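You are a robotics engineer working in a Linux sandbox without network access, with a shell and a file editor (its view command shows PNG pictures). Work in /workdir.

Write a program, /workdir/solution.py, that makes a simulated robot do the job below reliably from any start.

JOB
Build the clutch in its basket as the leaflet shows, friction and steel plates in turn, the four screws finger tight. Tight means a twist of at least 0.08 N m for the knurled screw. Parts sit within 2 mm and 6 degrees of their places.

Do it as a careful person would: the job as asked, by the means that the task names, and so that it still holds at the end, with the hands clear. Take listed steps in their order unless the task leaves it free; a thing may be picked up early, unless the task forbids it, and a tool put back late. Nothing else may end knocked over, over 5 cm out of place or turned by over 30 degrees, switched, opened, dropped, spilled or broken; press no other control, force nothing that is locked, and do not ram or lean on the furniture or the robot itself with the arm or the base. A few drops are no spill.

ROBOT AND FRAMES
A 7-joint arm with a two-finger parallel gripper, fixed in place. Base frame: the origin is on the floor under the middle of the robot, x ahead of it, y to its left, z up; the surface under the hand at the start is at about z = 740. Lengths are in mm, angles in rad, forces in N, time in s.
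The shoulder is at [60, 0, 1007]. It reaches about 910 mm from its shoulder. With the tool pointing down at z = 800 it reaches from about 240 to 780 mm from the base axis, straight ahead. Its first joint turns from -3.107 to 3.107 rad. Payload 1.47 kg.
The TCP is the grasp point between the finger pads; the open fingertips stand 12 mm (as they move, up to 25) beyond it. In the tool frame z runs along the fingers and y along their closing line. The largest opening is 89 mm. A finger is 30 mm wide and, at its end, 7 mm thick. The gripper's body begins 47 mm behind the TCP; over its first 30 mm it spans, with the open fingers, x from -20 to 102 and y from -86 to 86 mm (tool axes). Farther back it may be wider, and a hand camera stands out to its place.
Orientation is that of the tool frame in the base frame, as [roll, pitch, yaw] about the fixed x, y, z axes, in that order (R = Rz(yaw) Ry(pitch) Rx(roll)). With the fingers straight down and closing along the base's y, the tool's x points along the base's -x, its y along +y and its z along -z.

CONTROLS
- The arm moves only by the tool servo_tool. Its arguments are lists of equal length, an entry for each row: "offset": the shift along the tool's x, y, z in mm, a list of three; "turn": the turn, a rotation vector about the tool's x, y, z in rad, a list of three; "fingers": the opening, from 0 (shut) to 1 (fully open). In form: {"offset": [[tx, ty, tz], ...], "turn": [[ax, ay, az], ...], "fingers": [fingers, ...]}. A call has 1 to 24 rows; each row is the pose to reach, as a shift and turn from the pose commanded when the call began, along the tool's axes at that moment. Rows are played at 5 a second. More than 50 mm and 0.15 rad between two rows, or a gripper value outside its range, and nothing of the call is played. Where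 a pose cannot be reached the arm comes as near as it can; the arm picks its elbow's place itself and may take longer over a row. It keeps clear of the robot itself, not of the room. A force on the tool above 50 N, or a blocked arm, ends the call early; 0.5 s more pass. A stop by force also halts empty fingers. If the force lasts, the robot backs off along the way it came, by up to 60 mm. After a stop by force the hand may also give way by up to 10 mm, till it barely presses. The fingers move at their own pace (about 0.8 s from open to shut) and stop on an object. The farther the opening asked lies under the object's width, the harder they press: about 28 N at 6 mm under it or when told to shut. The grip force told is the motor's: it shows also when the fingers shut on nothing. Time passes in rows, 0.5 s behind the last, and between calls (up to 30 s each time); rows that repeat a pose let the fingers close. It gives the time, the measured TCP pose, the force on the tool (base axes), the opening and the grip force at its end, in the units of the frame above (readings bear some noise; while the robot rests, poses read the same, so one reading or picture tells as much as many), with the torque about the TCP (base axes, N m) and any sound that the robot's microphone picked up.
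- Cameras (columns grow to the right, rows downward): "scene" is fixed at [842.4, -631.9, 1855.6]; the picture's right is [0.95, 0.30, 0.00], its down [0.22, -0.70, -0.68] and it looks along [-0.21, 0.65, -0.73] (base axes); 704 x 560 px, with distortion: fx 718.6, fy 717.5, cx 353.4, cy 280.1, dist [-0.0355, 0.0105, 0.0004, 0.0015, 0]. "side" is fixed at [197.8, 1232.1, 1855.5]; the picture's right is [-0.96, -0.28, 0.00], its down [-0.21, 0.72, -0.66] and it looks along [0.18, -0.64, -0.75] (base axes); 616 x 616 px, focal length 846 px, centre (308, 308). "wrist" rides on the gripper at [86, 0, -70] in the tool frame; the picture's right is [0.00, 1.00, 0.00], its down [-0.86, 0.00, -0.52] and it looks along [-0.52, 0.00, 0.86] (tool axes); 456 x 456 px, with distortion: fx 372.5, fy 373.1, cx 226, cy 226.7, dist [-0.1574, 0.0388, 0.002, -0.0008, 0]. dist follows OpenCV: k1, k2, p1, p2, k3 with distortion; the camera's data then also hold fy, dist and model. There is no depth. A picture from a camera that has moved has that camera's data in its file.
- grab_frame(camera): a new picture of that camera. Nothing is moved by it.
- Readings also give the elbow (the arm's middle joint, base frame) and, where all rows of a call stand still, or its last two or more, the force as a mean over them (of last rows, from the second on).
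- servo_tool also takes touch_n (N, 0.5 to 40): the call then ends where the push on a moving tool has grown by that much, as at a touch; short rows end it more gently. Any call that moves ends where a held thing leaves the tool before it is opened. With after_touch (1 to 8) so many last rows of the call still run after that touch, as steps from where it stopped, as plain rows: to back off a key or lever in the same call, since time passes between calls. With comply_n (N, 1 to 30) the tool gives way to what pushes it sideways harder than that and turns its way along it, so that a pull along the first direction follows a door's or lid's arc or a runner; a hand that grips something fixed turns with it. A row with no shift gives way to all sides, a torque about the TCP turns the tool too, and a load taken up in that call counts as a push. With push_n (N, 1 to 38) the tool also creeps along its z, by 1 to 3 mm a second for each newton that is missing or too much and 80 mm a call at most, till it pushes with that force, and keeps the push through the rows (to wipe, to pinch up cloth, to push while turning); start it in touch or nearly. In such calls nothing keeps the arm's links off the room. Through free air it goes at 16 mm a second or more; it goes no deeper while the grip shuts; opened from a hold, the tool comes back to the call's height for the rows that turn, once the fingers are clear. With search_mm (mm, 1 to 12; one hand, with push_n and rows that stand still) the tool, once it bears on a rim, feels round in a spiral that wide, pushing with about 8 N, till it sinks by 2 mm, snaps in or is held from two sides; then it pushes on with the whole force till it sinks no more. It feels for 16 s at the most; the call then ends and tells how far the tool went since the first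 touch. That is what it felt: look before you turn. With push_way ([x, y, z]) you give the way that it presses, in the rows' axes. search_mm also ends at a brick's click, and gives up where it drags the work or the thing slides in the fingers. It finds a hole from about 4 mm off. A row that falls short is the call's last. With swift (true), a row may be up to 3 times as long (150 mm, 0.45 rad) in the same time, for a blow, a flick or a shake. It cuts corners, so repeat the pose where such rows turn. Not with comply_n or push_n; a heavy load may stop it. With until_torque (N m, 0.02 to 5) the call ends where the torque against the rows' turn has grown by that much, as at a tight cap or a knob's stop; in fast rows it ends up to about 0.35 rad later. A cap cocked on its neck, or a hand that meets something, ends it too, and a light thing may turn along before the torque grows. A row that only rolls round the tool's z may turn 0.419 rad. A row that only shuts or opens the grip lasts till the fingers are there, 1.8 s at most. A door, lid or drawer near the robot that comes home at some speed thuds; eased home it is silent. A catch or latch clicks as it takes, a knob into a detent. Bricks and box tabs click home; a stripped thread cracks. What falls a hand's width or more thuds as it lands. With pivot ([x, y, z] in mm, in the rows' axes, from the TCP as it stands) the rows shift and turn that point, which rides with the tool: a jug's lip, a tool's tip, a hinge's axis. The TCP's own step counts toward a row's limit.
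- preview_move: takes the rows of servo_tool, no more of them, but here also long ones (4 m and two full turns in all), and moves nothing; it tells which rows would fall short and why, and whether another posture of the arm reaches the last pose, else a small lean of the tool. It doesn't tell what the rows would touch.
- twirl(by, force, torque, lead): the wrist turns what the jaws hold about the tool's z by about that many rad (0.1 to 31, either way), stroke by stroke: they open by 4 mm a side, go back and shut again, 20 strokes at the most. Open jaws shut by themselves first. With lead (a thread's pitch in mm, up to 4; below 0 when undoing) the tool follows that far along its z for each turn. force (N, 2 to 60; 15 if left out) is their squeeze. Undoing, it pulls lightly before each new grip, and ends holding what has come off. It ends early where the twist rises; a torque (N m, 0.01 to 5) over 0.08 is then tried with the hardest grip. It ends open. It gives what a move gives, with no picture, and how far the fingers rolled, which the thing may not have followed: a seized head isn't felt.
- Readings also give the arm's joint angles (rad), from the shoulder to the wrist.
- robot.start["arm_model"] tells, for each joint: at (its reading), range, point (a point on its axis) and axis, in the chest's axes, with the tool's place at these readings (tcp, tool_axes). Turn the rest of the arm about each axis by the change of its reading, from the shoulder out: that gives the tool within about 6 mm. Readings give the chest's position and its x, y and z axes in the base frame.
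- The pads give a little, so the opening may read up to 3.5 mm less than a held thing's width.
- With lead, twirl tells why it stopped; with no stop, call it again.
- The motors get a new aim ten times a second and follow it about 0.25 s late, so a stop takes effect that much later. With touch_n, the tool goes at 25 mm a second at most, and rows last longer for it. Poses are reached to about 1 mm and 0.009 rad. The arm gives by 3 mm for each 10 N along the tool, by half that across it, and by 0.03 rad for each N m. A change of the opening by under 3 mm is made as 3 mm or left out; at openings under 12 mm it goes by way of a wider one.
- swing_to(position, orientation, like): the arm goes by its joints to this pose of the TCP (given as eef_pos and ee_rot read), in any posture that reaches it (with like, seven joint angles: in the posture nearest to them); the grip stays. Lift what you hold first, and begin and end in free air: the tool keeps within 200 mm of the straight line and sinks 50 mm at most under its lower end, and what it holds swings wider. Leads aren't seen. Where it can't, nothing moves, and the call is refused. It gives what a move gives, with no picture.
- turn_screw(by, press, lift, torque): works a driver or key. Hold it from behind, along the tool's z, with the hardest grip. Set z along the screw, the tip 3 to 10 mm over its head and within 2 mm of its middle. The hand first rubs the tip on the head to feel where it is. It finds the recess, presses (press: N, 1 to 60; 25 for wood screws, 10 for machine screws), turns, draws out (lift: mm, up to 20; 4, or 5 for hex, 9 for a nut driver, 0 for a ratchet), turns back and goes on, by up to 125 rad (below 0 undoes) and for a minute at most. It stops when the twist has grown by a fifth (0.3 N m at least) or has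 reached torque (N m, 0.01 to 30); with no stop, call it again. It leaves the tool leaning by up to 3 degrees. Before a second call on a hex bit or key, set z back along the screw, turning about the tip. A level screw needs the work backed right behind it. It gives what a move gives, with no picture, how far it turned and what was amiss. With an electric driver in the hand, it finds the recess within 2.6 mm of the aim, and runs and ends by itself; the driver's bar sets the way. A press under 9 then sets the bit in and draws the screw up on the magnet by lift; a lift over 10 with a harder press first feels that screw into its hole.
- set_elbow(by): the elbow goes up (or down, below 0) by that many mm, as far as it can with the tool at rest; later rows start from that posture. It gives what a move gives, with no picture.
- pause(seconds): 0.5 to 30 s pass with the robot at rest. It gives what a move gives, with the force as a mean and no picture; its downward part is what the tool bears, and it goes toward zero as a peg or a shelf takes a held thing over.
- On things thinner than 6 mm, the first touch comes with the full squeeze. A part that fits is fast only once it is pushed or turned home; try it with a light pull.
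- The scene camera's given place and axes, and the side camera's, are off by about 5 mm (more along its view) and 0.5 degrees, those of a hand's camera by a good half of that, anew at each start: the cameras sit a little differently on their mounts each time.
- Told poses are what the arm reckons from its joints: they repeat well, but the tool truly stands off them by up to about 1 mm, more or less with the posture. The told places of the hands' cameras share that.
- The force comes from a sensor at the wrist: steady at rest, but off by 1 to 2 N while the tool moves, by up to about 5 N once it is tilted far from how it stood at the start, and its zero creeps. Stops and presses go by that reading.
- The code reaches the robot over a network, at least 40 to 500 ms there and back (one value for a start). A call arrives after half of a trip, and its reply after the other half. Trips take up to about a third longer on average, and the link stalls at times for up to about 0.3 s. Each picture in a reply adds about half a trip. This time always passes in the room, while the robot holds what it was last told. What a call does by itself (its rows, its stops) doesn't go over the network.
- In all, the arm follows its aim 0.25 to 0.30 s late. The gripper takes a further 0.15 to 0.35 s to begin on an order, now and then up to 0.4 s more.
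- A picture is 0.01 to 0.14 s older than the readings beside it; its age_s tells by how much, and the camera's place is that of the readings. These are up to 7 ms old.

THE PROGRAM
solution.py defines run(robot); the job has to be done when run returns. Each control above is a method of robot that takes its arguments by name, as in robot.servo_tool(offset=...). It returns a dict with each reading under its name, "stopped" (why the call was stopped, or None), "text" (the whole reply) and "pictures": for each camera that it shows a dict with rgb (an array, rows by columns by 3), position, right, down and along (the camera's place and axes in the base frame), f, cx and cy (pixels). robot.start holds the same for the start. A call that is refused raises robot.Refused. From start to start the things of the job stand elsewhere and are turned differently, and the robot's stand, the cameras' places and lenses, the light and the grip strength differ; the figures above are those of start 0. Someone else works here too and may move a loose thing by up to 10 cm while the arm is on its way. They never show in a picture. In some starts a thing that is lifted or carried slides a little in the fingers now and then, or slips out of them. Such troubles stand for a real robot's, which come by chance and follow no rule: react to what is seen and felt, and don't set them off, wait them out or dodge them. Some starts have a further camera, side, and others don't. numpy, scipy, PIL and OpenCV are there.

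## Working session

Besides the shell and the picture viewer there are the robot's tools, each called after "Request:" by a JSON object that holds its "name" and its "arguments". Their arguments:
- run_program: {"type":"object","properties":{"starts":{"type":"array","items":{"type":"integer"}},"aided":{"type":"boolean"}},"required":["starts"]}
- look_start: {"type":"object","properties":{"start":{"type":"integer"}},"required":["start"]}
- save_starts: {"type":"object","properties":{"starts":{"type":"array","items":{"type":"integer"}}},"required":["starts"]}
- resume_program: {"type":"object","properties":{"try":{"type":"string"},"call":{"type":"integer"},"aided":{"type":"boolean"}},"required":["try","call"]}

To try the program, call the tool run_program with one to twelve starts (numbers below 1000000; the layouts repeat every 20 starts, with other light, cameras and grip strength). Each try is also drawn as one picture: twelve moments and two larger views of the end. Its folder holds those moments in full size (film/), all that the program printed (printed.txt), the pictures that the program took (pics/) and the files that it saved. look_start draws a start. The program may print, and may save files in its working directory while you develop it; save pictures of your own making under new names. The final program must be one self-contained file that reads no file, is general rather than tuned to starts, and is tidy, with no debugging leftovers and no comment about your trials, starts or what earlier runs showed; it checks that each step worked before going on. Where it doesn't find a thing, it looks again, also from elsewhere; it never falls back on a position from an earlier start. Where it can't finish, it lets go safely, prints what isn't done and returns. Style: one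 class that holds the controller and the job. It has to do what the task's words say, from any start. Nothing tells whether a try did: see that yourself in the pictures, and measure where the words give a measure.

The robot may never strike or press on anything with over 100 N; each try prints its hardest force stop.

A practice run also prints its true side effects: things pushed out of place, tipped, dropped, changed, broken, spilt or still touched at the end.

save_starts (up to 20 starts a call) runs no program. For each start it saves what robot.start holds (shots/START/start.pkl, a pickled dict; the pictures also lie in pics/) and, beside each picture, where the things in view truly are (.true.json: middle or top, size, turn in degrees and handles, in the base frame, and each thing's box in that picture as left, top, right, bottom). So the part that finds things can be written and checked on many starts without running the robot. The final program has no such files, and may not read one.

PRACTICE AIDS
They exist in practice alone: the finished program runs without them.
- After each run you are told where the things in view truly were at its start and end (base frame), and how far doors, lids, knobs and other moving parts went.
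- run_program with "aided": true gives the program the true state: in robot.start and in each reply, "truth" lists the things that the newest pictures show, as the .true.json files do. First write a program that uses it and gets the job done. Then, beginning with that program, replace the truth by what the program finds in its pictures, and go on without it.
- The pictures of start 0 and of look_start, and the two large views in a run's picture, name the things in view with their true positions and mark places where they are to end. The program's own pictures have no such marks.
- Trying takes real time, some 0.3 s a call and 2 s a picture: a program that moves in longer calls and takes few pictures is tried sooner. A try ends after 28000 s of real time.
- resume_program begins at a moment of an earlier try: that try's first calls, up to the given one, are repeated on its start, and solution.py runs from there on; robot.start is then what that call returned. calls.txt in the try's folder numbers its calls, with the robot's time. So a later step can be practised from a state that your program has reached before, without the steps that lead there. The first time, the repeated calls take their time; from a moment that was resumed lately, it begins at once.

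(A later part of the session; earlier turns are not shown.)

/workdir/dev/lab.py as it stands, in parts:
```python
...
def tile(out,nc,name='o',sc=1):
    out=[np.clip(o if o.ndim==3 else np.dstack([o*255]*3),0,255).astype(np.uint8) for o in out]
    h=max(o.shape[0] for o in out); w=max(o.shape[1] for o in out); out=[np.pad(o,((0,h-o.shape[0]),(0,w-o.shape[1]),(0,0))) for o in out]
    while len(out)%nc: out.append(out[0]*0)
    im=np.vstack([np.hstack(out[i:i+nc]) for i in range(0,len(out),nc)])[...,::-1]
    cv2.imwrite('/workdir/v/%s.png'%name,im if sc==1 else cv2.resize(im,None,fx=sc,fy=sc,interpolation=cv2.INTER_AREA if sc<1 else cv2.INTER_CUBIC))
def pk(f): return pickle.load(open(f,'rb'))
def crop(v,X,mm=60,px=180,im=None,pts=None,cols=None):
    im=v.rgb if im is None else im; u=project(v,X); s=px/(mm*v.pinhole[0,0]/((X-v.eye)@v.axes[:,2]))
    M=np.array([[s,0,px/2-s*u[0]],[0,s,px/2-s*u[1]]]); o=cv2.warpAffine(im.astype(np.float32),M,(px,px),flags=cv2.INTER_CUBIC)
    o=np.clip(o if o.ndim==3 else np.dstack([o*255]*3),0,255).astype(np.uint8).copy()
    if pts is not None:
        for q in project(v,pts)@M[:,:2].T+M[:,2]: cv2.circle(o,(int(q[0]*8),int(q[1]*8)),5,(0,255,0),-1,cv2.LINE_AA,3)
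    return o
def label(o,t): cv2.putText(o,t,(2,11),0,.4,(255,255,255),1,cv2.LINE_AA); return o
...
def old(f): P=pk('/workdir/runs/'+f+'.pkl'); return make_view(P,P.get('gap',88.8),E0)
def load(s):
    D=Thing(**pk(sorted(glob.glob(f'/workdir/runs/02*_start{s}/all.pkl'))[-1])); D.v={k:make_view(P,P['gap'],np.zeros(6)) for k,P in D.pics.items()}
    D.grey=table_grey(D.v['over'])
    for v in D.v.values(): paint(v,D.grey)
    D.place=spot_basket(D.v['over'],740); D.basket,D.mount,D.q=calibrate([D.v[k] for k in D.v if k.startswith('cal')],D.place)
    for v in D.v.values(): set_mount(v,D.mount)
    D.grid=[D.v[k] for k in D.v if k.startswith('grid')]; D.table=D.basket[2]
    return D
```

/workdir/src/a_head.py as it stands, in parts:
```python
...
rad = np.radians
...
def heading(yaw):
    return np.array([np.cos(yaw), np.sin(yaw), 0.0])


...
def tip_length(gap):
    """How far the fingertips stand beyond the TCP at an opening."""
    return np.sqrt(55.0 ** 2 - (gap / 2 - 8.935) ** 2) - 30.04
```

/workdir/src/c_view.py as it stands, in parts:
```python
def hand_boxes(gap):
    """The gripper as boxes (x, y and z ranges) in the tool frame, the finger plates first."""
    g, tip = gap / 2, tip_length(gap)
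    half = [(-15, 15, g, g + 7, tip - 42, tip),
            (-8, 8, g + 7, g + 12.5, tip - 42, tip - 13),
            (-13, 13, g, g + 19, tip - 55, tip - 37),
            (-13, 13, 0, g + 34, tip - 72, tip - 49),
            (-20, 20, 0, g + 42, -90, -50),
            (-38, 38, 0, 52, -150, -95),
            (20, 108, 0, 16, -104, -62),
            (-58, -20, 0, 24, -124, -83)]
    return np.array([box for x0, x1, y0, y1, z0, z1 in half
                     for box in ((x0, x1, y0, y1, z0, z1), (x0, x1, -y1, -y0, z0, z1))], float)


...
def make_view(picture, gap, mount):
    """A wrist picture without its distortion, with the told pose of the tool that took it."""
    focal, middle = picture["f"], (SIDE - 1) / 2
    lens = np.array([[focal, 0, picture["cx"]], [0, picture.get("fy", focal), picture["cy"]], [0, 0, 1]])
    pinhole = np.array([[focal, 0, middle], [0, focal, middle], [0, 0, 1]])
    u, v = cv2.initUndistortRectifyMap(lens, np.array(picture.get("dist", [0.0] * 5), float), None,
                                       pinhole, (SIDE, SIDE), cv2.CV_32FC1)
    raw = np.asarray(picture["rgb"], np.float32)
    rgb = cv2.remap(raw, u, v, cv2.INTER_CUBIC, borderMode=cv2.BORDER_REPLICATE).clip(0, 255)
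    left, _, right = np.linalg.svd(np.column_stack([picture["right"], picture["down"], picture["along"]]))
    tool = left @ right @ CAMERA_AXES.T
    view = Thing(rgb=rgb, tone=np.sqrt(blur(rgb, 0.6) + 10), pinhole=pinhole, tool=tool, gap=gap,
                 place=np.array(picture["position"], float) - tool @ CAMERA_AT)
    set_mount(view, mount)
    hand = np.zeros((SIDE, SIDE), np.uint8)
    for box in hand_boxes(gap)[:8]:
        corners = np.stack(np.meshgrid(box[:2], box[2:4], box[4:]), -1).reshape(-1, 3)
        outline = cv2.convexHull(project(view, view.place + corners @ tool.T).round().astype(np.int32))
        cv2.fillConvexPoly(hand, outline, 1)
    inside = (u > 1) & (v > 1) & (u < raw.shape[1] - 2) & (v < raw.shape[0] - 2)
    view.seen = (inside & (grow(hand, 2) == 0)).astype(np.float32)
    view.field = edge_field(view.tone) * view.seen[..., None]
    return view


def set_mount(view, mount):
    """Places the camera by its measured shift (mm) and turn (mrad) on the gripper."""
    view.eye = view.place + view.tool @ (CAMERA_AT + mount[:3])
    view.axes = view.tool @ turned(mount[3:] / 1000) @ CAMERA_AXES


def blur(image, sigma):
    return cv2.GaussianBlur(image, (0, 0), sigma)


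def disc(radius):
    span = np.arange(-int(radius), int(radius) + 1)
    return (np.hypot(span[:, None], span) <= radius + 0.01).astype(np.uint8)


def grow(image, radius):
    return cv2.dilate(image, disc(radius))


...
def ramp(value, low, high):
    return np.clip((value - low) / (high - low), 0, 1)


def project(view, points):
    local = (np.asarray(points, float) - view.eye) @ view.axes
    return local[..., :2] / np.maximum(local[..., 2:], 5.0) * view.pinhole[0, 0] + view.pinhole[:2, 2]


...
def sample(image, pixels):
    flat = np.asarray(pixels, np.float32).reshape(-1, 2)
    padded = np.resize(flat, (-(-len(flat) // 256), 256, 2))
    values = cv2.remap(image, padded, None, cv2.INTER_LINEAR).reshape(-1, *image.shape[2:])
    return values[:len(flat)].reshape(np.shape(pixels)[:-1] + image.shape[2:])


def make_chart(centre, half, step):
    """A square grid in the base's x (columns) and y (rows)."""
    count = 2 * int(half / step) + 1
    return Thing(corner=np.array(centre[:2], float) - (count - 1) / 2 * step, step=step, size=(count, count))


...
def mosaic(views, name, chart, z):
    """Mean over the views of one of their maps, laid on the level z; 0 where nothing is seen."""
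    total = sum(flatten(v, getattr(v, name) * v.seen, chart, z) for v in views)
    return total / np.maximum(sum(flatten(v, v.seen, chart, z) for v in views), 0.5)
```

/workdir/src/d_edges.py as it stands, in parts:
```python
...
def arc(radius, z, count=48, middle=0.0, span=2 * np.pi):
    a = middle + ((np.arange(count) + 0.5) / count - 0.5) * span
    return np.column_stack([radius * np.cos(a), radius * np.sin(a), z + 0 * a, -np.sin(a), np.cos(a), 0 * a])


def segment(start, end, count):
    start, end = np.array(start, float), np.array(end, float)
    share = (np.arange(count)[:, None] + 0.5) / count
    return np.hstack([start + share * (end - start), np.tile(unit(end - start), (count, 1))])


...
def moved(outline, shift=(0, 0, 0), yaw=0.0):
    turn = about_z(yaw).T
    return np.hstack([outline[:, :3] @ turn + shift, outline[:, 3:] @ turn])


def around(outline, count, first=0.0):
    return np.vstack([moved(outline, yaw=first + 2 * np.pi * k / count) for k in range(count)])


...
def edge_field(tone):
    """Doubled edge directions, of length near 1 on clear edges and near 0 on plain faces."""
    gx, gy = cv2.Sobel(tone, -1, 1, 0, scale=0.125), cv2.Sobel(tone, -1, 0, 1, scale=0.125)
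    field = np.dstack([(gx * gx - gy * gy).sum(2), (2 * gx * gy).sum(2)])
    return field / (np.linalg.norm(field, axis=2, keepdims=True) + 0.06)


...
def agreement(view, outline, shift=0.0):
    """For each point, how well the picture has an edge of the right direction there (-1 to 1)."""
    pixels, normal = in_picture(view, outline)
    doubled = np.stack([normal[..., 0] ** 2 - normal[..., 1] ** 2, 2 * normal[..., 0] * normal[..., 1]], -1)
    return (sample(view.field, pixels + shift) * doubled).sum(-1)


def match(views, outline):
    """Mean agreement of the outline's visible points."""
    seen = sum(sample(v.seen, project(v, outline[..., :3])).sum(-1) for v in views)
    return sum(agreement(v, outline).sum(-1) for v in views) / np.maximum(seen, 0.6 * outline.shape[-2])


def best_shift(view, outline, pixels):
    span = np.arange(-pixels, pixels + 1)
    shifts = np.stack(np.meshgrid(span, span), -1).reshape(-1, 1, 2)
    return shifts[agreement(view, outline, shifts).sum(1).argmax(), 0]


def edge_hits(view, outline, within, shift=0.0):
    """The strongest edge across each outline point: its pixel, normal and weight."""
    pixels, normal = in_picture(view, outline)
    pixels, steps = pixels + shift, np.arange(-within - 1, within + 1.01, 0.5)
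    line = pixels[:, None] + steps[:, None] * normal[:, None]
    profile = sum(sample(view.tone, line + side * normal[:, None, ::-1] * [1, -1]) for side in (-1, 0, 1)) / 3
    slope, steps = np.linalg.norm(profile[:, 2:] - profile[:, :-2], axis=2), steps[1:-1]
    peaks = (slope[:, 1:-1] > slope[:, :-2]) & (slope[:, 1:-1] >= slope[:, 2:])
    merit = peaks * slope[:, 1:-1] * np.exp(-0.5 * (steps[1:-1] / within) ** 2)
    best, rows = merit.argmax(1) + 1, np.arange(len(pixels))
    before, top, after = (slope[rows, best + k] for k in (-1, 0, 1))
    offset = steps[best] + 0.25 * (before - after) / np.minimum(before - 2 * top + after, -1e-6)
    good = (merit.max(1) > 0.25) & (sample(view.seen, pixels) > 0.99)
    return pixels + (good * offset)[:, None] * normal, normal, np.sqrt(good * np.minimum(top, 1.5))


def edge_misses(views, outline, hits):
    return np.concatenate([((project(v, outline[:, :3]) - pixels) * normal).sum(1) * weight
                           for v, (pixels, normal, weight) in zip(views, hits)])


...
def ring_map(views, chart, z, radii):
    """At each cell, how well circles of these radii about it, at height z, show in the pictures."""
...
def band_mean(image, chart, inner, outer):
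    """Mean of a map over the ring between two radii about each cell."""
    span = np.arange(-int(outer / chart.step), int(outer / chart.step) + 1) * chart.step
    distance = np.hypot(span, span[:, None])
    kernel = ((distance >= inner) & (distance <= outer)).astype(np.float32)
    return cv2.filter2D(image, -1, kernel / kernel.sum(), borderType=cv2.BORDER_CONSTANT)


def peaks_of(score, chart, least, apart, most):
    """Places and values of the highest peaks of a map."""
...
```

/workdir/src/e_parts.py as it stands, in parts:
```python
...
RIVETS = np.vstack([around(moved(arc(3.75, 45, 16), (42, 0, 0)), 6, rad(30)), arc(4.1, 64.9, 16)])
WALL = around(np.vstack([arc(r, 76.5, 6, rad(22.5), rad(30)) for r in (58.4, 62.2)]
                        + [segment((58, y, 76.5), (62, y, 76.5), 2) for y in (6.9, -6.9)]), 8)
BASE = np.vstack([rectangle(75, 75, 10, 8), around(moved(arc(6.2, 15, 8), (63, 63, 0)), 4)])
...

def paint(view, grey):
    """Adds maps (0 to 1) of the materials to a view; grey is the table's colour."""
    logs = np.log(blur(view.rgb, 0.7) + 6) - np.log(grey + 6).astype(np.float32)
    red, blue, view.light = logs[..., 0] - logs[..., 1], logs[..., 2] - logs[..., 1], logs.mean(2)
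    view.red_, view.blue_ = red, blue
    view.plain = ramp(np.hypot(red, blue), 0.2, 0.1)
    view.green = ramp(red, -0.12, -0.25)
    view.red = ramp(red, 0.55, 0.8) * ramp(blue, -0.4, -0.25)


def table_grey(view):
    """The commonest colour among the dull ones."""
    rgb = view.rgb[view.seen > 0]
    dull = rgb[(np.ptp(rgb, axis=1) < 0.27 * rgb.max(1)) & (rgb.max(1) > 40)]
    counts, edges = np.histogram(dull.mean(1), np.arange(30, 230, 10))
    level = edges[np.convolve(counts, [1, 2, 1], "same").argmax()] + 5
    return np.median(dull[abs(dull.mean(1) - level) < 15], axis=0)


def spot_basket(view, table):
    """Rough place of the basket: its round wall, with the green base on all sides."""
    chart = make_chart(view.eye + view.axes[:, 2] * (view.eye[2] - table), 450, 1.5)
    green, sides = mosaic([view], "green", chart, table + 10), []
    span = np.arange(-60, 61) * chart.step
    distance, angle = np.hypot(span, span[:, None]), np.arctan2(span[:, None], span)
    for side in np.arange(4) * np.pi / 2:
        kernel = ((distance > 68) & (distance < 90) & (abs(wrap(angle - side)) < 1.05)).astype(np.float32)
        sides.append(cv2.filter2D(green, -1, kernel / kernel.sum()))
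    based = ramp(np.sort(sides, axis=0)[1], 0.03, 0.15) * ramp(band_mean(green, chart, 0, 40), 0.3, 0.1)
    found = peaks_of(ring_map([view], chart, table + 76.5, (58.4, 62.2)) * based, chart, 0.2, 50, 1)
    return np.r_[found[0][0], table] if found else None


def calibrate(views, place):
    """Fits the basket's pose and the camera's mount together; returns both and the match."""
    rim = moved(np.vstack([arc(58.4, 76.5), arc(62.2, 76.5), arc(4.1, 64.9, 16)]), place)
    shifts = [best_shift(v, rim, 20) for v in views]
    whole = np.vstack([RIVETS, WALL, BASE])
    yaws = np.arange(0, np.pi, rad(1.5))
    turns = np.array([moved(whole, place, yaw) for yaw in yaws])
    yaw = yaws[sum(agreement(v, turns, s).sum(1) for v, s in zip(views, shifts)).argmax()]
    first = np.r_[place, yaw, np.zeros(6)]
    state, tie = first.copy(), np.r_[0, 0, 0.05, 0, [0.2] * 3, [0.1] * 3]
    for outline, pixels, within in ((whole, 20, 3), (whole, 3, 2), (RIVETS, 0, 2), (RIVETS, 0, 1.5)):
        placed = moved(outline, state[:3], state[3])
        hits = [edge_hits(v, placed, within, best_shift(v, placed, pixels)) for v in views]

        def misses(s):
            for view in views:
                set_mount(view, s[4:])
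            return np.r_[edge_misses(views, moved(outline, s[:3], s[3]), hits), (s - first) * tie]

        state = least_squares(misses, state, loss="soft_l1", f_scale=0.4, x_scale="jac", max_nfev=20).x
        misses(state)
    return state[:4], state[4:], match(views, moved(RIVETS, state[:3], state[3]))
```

View /workdir/v/o.png

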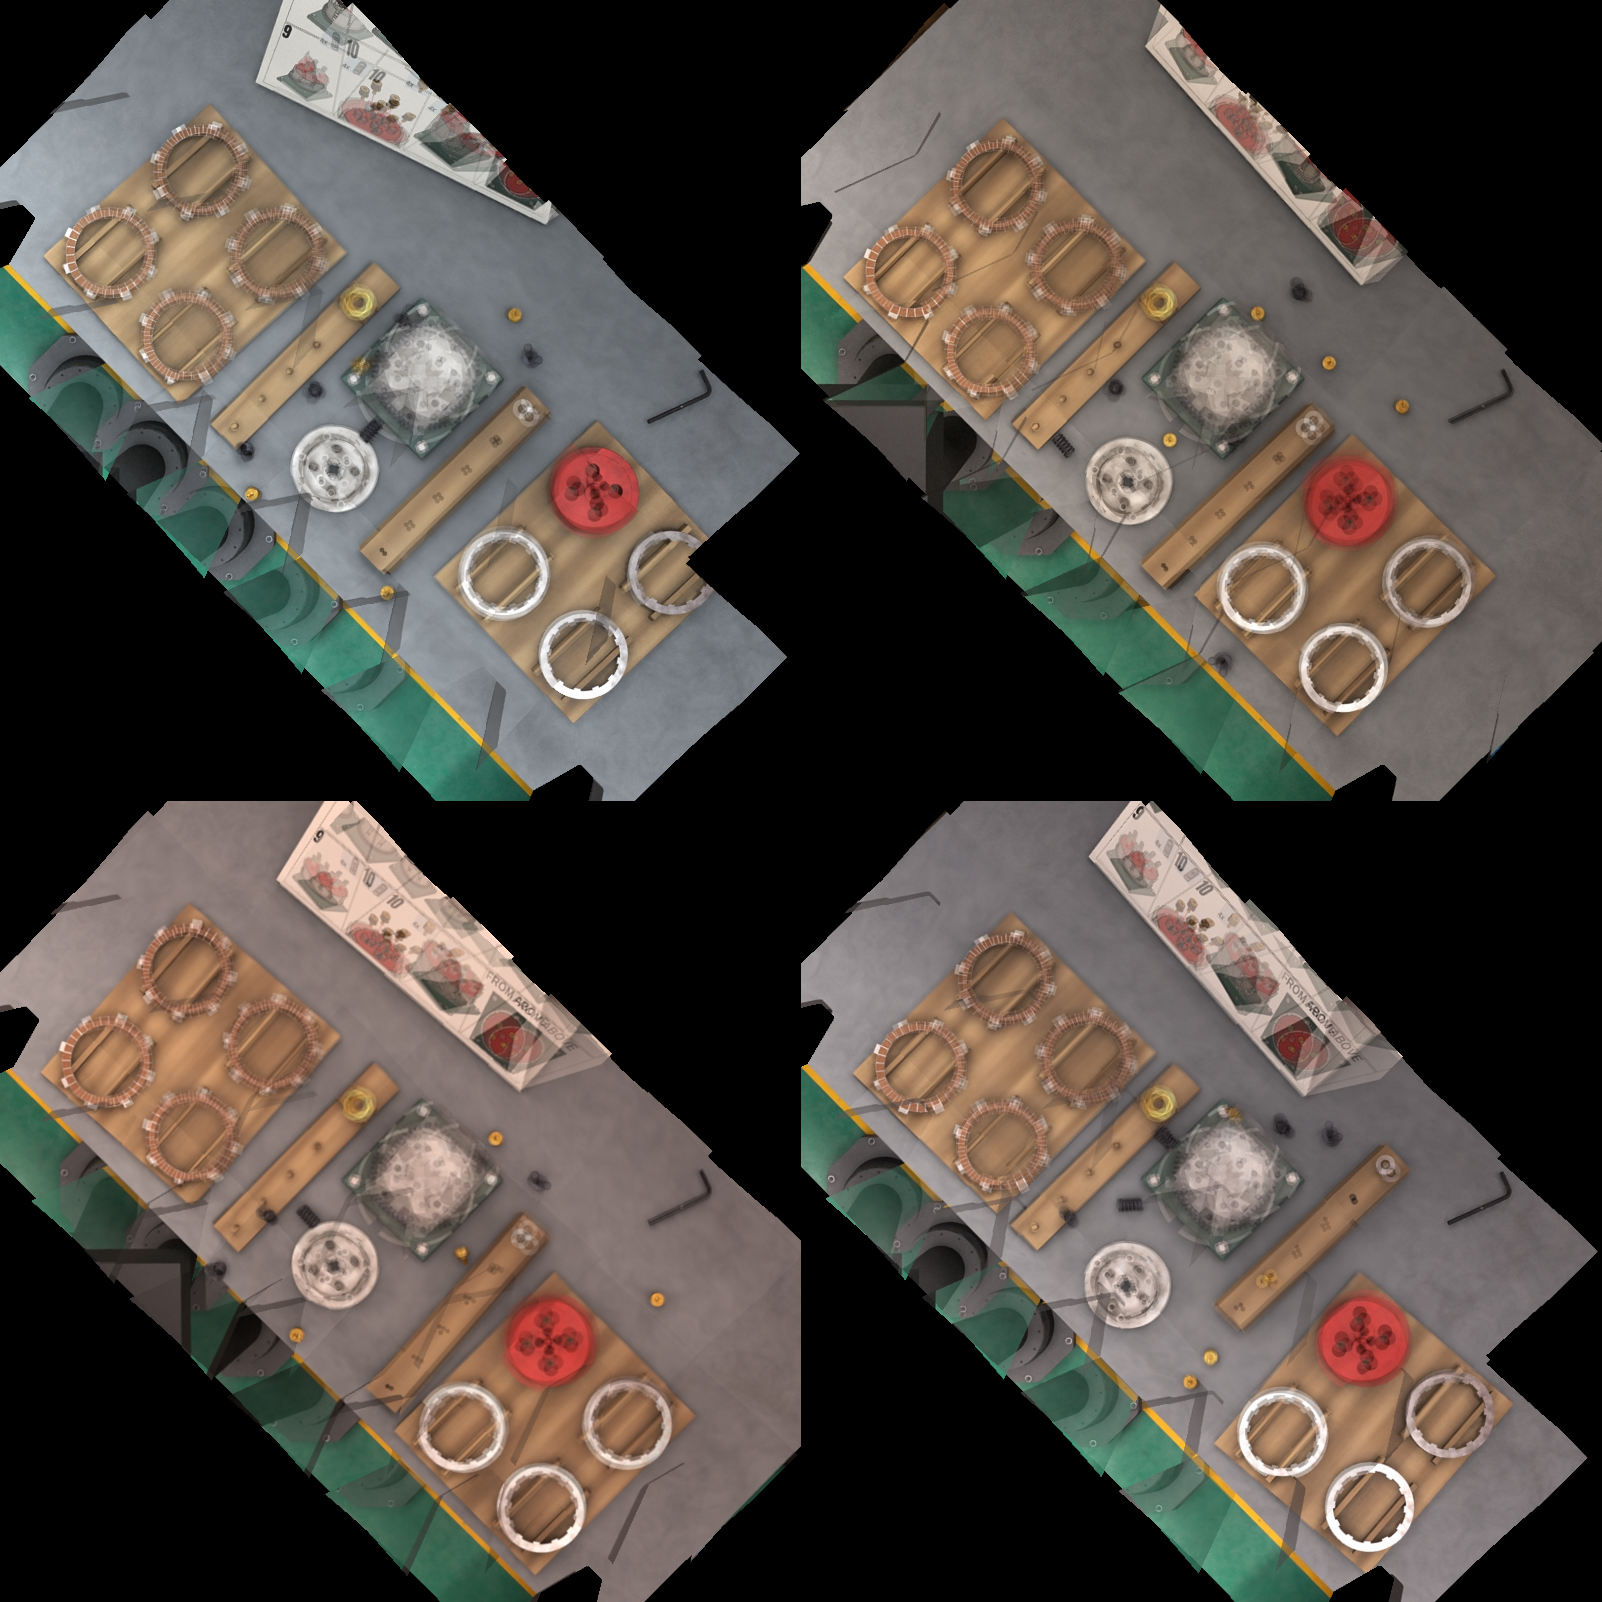

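```bash
cd /workdir; python3 - <<'EOF'
import re
s=open('src/e_parts.py').read()
a=s.index('def spot_basket'); b=s.index('def calibrate')
s=s[:a]+'''def spot_basket(view, table):
    """Rough place of the basket: the best round wall of its size with a dark base about it."""
    chart = make_chart(view.eye + view.axes[:, 2] * (view.eye[2] - table), 450, 1.5)
    bright = band_mean(mosaic([view], "metal", chart, table + 60), chart, 15, 38)
    walls = ring_map([view], chart, table + 76.5, (58.4, 62.2)) * ramp(bright, 0.2, 0.5)
    return [np.r_[place, table] for place, _ in peaks_of(walls, chart, 0.25, 50, 3)]


'''+s[b:]
s=s.replace('''    view.green =''','''    view.metal = view.plain * ramp(view.light, 0.1, 0.3)
    view.green =''')
open('src/e_parts.py','w').write(s)
s=open('dev/lab.py').read().replace("spot_basket(D.v['over'],740);","spot_basket(D.v['over'],740)[0];")
open('dev/lab.py','w').write(s)
EOF
cat > dev/t2.py <<'EOF'
exec(open('/workdir/dev/lab.py').read())
out=[]
for s in (21,23):
    D=load(s); print(spot_basket(D.v['over'],740))
    for k in ('grid5' if s==21 else 'grid6','part3_1'):
        v=D.v[k]; g=v.gap/2; tip=tip_length(v.gap)
        o=np.vstack([segment((x,y,tip-40),(x,y,tip),8) for x in(-15,15) for y in (g,g+7,-g,-g-7)]+[segment((-15,y,tip),(15,y,tip),8) for y in (g,-g)])
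        im=cv2.resize(np.sqrt(v.rgb/255)*255,None,fx=2,fy=2,interpolation=cv2.INTER_CUBIC).clip(0,255).astype(np.uint8)
        for q in project(v,v.place+o[:,:3]@v.tool.T): cv2.circle(im,(int((q[0]*2+.5)*8),int((q[1]*2+.5)*8)),8,(255,0,0),-1,cv2.LINE_AA,3)
        out.append(im[500:])
tile(out,2,sc=.9)
EOF
python3 dev/t2.py
```

```text
[array([550.42, 255.27, 740.  ]), array([457.42, 144.27, 740.  ])]
[array([586.26, 360.94, 740.  ]), array([454.26, 254.44, 740.  ]), array([647.76, 681.94, 740.  ])]
```

View /workdir/v/o.png

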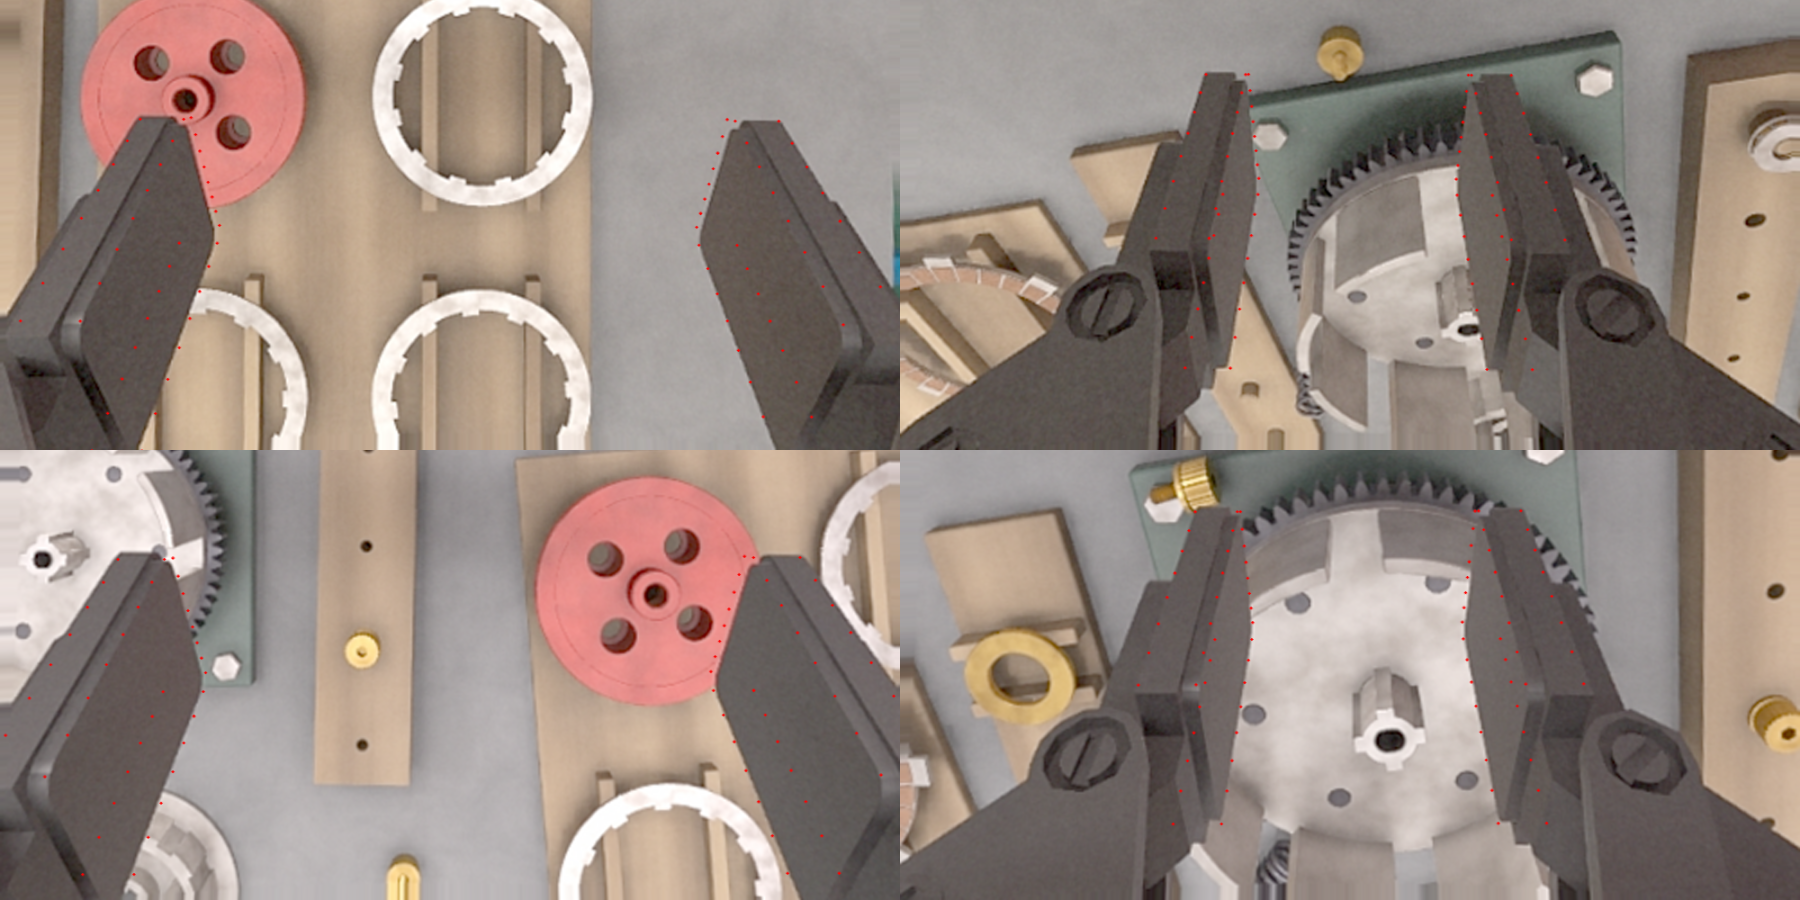

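```bash
cd /workdir; cat > dev/t2.py <<'EOF'
exec(open('/workdir/dev/lab.py').read())
def fingers(gap,p):
    g,tip=gap/2,tip_length(gap)
    return np.vstack([e for s in (1,-1) for e in (segment((-15,s*(g+p[0]),tip-22),(-15,s*(g+p[0]),tip-6),8),segment((-9,s*(g+p[1]),tip),(9,s*(g+p[1]),tip),8),
        segment((15,s*(g+7+p[2]),tip-11),(15,s*(g+7+p[2]),tip-3),5),segment((15,s*(g+3),tip+p[3]),(15,s*(g+6),tip+p[3]),4))])
def world(v,o): return np.hstack([o[:,:3]@v.tool.T+v.place,o[:,3:]@v.tool.T])
Ds=[load(s) for s in (20,21,22,23)]
p=np.array([.5,.7,0,0])
for D in Ds:
    D.cal=[D.v[k] for k in D.v if k.startswith('cal')]; D.fv=D.grid[:6]+[D.v['part%d_1'%i] for i in range(4)]
    for v in D.fv: v.seen[:]=1
    D.x=np.r_[D.basket,D.mount]
for it in range(3):
    for D in Ds:
        D.h=[edge_hits(v,moved(RIVETS,D.x[:3],D.x[3]),1.5) for v in D.cal]
        D.f=[edge_hits(v,world(v,fingers(v.gap,p)),(5,3,2)[it]) for v in D.fv]
    def res(x):
        r=[]
        for i,D in enumerate(Ds):
            s=x[4+10*i:14+10*i]
            for v in D.cal+D.fv: set_mount(v,s[4:])
            r.append(edge_misses(D.cal,moved(RIVETS,s[:3],s[3]),D.h)*.5)
            r+= [edge_misses([v],world(v,fingers(v.gap,x[:4])),[h]) for v,h in zip(D.fv,D.f)]
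        return np.concatenate(r)
    x=least_squares(res,np.r_[p,np.concatenate([D.x for D in Ds])],loss='soft_l1',f_scale=.4,x_scale='jac',max_nfev=10).x; res(x); p=x[:4]
    print(p)
    for i,D in enumerate(Ds): D.x=x[4+10*i:14+10*i]; print(D.x,np.r_[D.basket,D.mount])
for D in Ds:
    for v,h in list(zip(D.fv,D.f))[::3]:
        r=edge_misses([v],world(v,fingers(v.gap,p)),[h])/np.maximum(h[2],.1); print(v.gap,np.array([np.median(a) for a in np.split(r,np.cumsum([8,8,5,4,8,8,5]))]))
    r=edge_misses(D.cal,moved(RIVETS,D.x[:3],D.x[3]),D.h); print('riv',np.sqrt((r**2).mean()))
EOF
python3 dev/t2.py
```

```text
[ 0.08  0.43  0.32 -1.21]
[587.83 360.08 738.38   0.78  -5.72  -1.59   5.34  -4.81  -1.96   1.68] [587.84 360.09 738.25   0.78  -5.59  -1.7    5.47  -7.12  -2.47   5.82]
[551.09 254.23 739.67   0.78   1.39  -0.99  -1.5    5.84  -2.71  -1.96] [551.03 254.21 740.19   0.78   1.63  -1.07  -2.49   4.84  -2.72  -0.26]
[480.48 324.6  739.3    0.79   0.18   2.82   2.81  -3.39   2.81  -2.17] [480.44 324.58 739.66   0.79   0.39   2.89   2.12  -1.66   2.61  -4.94]
[587.31 361.53 739.7    0.78  -4.94  -1.19   2.28   2.33  -2.76   1.03] [587.4  361.44 739.66   0.77  -4.35  -1.05   1.78   0.13  -3.86   3.85]
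[-0.04  0.11  0.07 -1.01]
[587.87 360.13 738.02   0.78  -6.22  -1.73   5.8   -4.72   0.1    0.25] [587.84 360.09 738.25   0.78  -5.59  -1.7    5.47  -7.12  -2.47   5.82]
[551.08 254.26 739.46   0.79   0.99  -1.19  -0.86   6.01  -2.09  -4.11] [551.03 254.21 740.19   0.78   1.63  -1.07  -2.49   4.84  -2.72  -0.26]
[480.48 324.65 738.98   0.79  -0.31   3.55   3.45  -2.     4.06   3.92] [480.44 324.58 739.66   0.79   0.39   2.89   2.12  -1.66   2.61  -4.94]
[587.48 361.5  739.12   0.79  -5.5   -2.42   2.71  -1.81   0.3   -7.73] [587.4  361.44 739.66   0.77  -4.35  -1.05   1.78   0.13  -3.86   3.85]
[-0.04  0.11  0.07 -1.02]
[587.87 360.12 738.02   0.78  -6.2   -1.73   5.81  -4.74  -0.01   0.24] [587.84 360.09 738.25   0.78  -5.59  -1.7    5.47  -7.12  -2.47   5.82]
[551.09 254.25 739.46   0.79   0.99  -1.21  -0.86   5.89  -2.11  -4.16] [551.03 254.21 740.19   0.78   1.63  -1.07  -2.49   4.84  -2.72  -0.26]
[480.49 324.64 738.99   0.79  -0.3    3.58   3.44  -1.99   4.05   4.14] [480.44 324.58 739.66   0.79   0.39   2.89   2.12  -1.66   2.61  -4.94]
[587.48 361.5  739.12   0.79  -5.49  -2.4    2.73  -1.71   0.19  -7.62] [587.4  361.44 739.66   0.77  -4.35  -1.05   1.78   0.13  -3.86   3.85]
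88.8 [-0.18  0.04  0.23 -0.12  0.23 -0.03 -0.22  0.15]
88.8 [-0.26  0.01  0.19 -0.09  0.23 -0.05 -0.22 -0.19]
40.0 [ 0.19 -0.09 -0.25  0.4  -0.21 -0.06  0.12 -0.05]
40.0 [ 0.07 -0.09 -0.08  0.36 -0.03 -0.08 -0.04 -0.04]
riv 0.31619846279976477
88.7 [-0.09 -0.03  0.08 -0.03  0.04 -0.05 -0.23  0.3 ]
88.7 [-0.09  0.03  0.12  0.04  0.37 -0.08 -0.08 -0.31]
39.7 [ 0.02 -0.27 -0.18 -0.03  0.02  0.21  0.23 -0.02]
39.7 [ 0.05 -0.57 -0.12 -0.   -0.12  0.23  0.2  -0.06]
riv 0.4752052924822081
88.8 [-0.5   0.15 -0.05 -0.22 -0.01 -0.01 -0.05  0.12]
88.8 [-0.01  0.03 -0.13 -0.19  0.25  0.09 -0.02  0.2 ]
40.0 [ 0.19 -0.37 -0.34  0.04 -0.31  0.06  0.05 -0.17]
40.0 [ 0.54 -0.23 -0.39  0.14 -0.28 -0.21  0.43 -0.36]
riv 0.4834093096495627
88.8 [-0.16  0.25  0.18 -0.13  0.11  0.01 -0.29 -0.23]
88.8 [-0.2   0.29  0.18 -0.09  0.29  0.04 -0.16 -0.09]
40.0 [ 0.05 -0.12 -0.55  0.07 -0.15  0.07  0.21  0.  ]
40.0 [ 0.06 -0.24 -0.23  0.06 -0.26  0.16 -0.02 -0.01]
riv 0.5032215713529223
```

```bash
cd /workdir; python3 - <<'EOF'
s=open('src/c_view.py').read()
s=s.replace("(grow(hand, 2) == 0)","(grow(hand, 3) == 0)")
s=s.replace('''    return np.array([box for x0''','''    return np.array([box for x0''')
open('src/c_view.py','w').write(s)
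s=open('src/d_edges.py').read()
s=s.replace("def edge_hits(view, outline, within, shift=0.0):","def edge_hits(view, outline, within, shift=0.0, masked=True):")
s=s.replace("good = (merit.max(1) > 0.25) & (sample(view.seen, pixels) > 0.99)","good = (merit.max(1) > 0.25) & (sample(view.seen, pixels) >= 0.99 * masked)")
s=s.replace('''def around(''','''def carried(outline, place, axes):
    return np.hstack([outline[:, :3] @ axes.T + place, outline[:, 3:] @ axes.T])


def around(''')
open('src/d_edges.py','w').write(s)
s=open('src/e_parts.py').read()
a=s.index('def calibrate')
s=s[:a]+'''def finger_outline(view):
    g, tip = view.gap / 2, tip_length(view.gap)
    edges = [segment(np.multiply(a, (1, side, 1)), np.multiply(b, (1, side, 1)), count)
             for a, b, count in (((-15, g, tip - 22), (-15, g, tip - 6), 8), ((-9, g + 0.1, tip), (9, g + 0.1, tip), 8),
                                 ((15, g + 7, tip - 11), (15, g + 7, tip - 3), 5),
                                 ((15, g + 3, tip - 1), (15, g + 6, tip - 1), 4)) for side in (1, -1)]
    return carried(np.vstack(edges), view.place, view.tool)


def finger_hits(view, within, pixels):
    """The edges of the fingers, sought after shifting their outline by up to so many pixels."""
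    outline = finger_outline(view)
    halves = [(outline[:, :3] - view.place) @ view.tool[:, 1] * side > 0 for side in (1, -1)]
    shift = np.zeros((len(outline), 2))
    for half in halves:
        shift[half] = best_shift(Thing(**{**vars(view), "field": view.all_field}), outline[half], pixels)
    return edge_hits(view, outline, within, shift, masked=False)


def calibrate(views, place):
    """Fits the basket's pose and the camera's mount together; returns both and the match."""
    rim = moved(np.vstack([arc(58.4, 76.5), arc(62.2, 76.5), arc(4.1, 64.9, 16)]), place)
    shifts = [best_shift(v, rim, 20) for v in views]
    whole = np.vstack([RIVETS, WALL, BASE])
    yaws = np.arange(0, np.pi, rad(1.5))
    turns = np.array([moved(whole, place, yaw) for yaw in yaws])
    yaw = yaws[sum(agreement(v, turns, s).sum(1) for v, s in zip(views, shifts)).argmax()]
    first = np.r_[place, yaw, np.zeros(6)]
    state, tie = first.copy(), np.r_[0, 0, 0.05, 0, [0.2] * 3, [0.1] * 3]
    fingers = [finger_outline(v) for v in views]
    for outline, pixels, within, by_fingers in ((whole, 20, 3, 0), (whole, 3, 2, 0), (RIVETS, 0, 2, 1),
                                                (RIVETS, 0, 1.5, 2)):
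        placed = moved(outline, state[:3], state[3])
        hits = [edge_hits(v, placed, within, best_shift(v, placed, pixels)) for v in views]
        tips = [finger_hits(v, 2, 5 if by_fingers == 1 else 0) for v in views]

        def misses(s):
            for view in views:
                set_mount(view, s[4:])
            return np.concatenate([edge_misses(views, moved(outline, s[:3], s[3]), hits), (s - first) * tie]
                                  + [by_fingers * edge_misses([v], f, [t]) for v, f, t in zip(views, fingers, tips)])

        state = least_squares(misses, state, loss="soft_l1", f_scale=0.4, x_scale="jac", max_nfev=20).x
        misses(state)
    return state[:4], state[4:], match(views, moved(RIVETS, state[:3], state[3]))
'''
open('src/e_parts.py','w').write(s)
s=open('src/c_view.py').read()
s=s.replace("    view.field = edge_field(view.tone) * view.seen[..., None]\n","    view.all_field = edge_field(view.tone)\n    view.field = view.all_field * view.seen[..., None]\n")
open('src/c_view.py','w').write(s)
s=open('dev/lab.py').read()
a=s.index('def load')
s=s[:a]+'''def load(s,cache=True):
    f=sorted(glob.glob(f'/workdir/runs/*_start{s}/all.pkl'))[-1]; D=Thing(**pk(f)); mk=lambda k,m:make_view(D.pics[k],D.pics[k]['gap'],m)
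    if cache and os.path.exists(f+'.cal'): D.basket,D.mount,D.q,D.grey=pk(f+'.cal')
    else:
        o=mk('over',np.zeros(6)); D.grey=table_grey(o); paint(o,D.grey)
        D.basket,D.mount,D.q=calibrate([mk(k,np.zeros(6)) for k in D.pics if k.startswith('cal')],spot_basket(o,740)[0]); pickle.dump((D.basket,D.mount,D.q,D.grey),open(f+'.cal','wb'))
    class L(dict):
        def __missing__(s,k): v=mk(k,D.mount); paint(v,D.grey); s[k]=v; return v
    D.v=L(); D.grid=[D.v[k] for k in D.pics if k.startswith('grid')]; D.table=D.basket[2]
    return D
'''
open('dev/lab.py','w').write(s)
EOF
cat > dev/t2.py <<'EOF'
exec(open('/workdir/dev/lab.py').read())
out=[]
for s in (20,21,22,23):
    t=time.time(); D=load(s,False); print(s,D.basket,np.degrees(D.basket[3]),D.mount,D.q,time.time()-t)
    for i,(n,X) in enumerate(D.small):
        for j in range(3):
            k='part%d_%d'%(i,j)
            if k in D.pics: out.append(label(crop(D.v[k],X,64,150),'%d %d %s'%(s,i,n[-3:])))
            else: out.append(np.zeros((150,150,3)))
tile(out,12)
EOF
python3 dev/t2.py
```

```text
20 [587.87 360.12 738.05   0.78] 44.964421279614285 [-6.2  -1.75  5.83 -4.8  -0.15  0.09] 0.9719746198026603 1.3275651931762695
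21 [551.07 254.25 739.46   0.79] 45.0634890974692 [ 1.   -1.23 -0.8   5.84 -2.39 -4.29] 0.9634859984620993 1.373079776763916
22 [480.49 324.63 739.03   0.79] 45.114390435105065 [-0.3   3.39  3.53 -2.56  3.65  2.83] 0.9704257052179409 1.5198767185211182
23 [587.47 361.49 739.12   0.79] 45.03124452575108 [-5.46 -2.51  2.81 -2.26 -0.17 -8.18] 0.9668457991553053 1.2715873718261719
```

View /workdir/v/o.png

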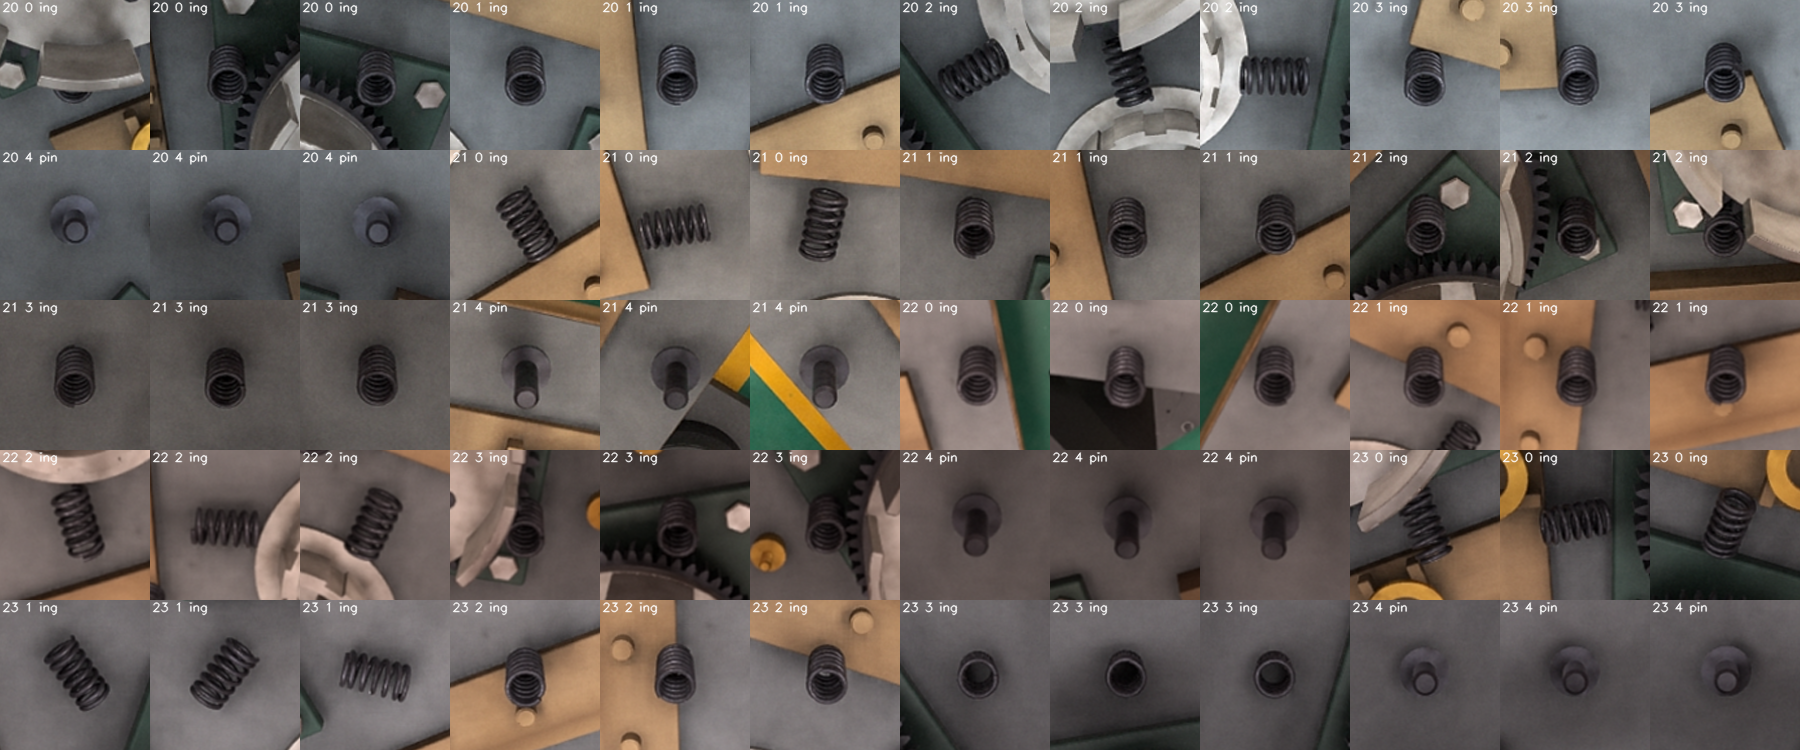

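```bash
cd /workdir; cat > dev/t2.py <<'EOF'
exec(open('/workdir/dev/lab.py').read())
out=[]
cases=[(20,0,1),(21,2,0),(21,3,0),(22,3,1),(22,3,2),(22,4,0),(23,0,1),(23,4,0),(22,0,1),(23,2,0)]
rows=[[] for _ in range(6)]
Ds={s:load(s) for s in (20,21,22,23)}
for s,i,j in cases:
    D=Ds[s]; v=D.v['part%d_%d'%(i,j)]; X=D.small[i][1]
    close=cv2.morphologyEx(blur(v.light,1.5),cv2.MORPH_CLOSE,disc(22))
    med=cv2.medianBlur(np.clip(v.light*60+150,0,255).astype(np.uint8),91)/60.-2.5
    for r,im in zip(rows,[v.rgb*1.5,ramp(v.light,-1.8,.3),ramp(v.red_,-.35,.35),ramp(v.blue_,-.35,.35),ramp(close-v.light,0,1),ramp(np.linalg.norm(v.field,axis=2),0,1)]): r.append(crop(v,X,70,170,im))
tile(sum(rows,[]),len(cases))
EOF
python3 dev/t2.py
```

```text
(no output)
```

View /workdir/v/o.png

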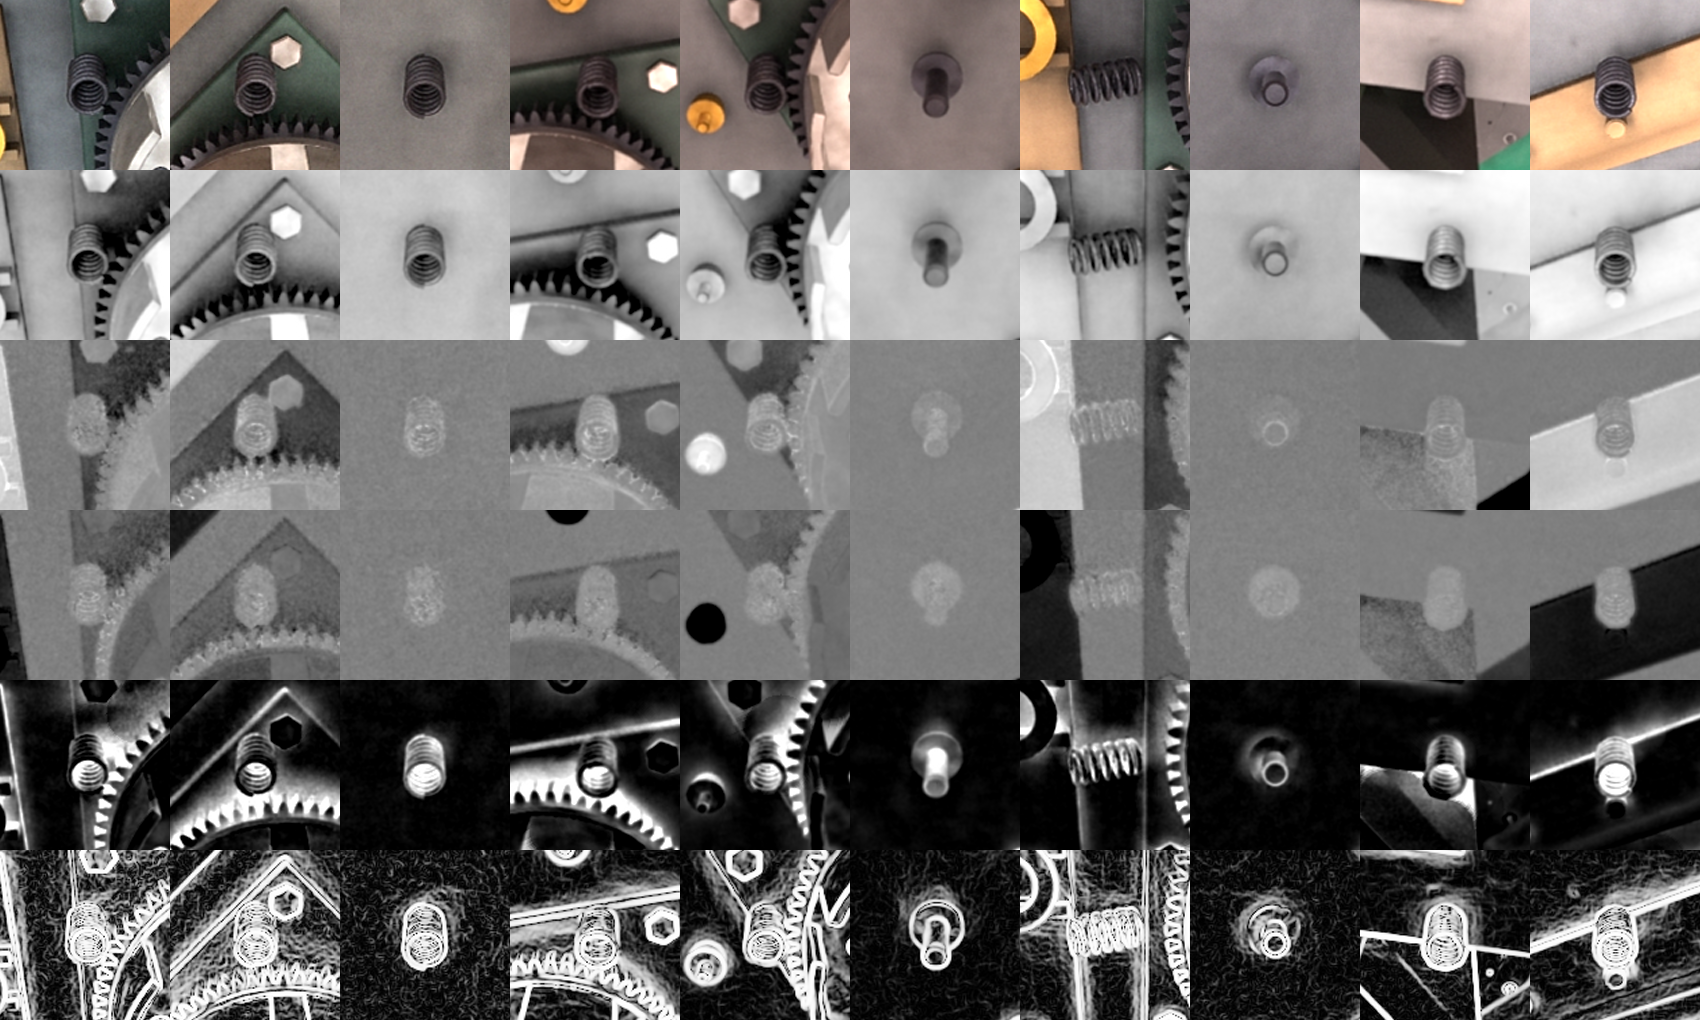

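```bash
cd /workdir; python3 - <<'EOF'
s=open('src/e_parts.py').read()
a=s.index('def paint'); b=s.index('def table_grey')
s=s[:a]+'''def paint(view, grey):
    """Adds maps (0 to 1) of the materials to a view; grey is the table's colour."""
    logs = np.log(blur(view.rgb, 0.9) + 6) - np.log(grey + 6).astype(np.float32)
    red, blue, light = logs[..., 0] - logs[..., 1], logs[..., 2] - logs[..., 1], logs.mean(2)
    view.red_, view.blue_, view.light = red, blue, light
    plain = ramp(np.hypot(red, blue), 0.2, 0.1)
    view.metal = plain * ramp(light, 0.1, 0.3)
    view.table = plain * ramp(abs(light + 0.15), 0.7, 0.55)
    view.steel = ramp(red + blue, 0.03, 0.08) * ramp(blue, -0.03, 0.01) * ramp(light, 0.1, -0.1)
    view.red = ramp(red, 0.55, 0.8) * ramp(blue, -0.4, -0.25)
    view.wood = ramp(red, 0.08, 0.16) * ramp(blue, -0.12, -0.22)
    view.brass = ramp(red + blue, -0.25, -0.4) * ramp(red, 0.0, 0.1)


'''+s[b:]
open('src/e_parts.py','w').write(s)
EOF
cat > dev/t2.py <<'EOF'
exec(open('/workdir/dev/lab.py').read())
out=[]
for s in (20,21,22,23):
    D=load(s)
    ch=make_chart(D.basket[:2]-40*heading(D.A)[:2],480,1.2)
    m=lambda n,z:mosaic(D.grid,n,ch,D.table+z)[::-1]
    out.append(255*np.dstack([np.maximum(m('brass',8),.4*m('wood',8)),np.maximum(m('steel',18),.3*m('wood',8)),np.maximum(m('steel',18)*0,.5*m('metal',18))]))
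tile(out,2)
EOF
python3 dev/t2.py
```

```text
(no output)
```

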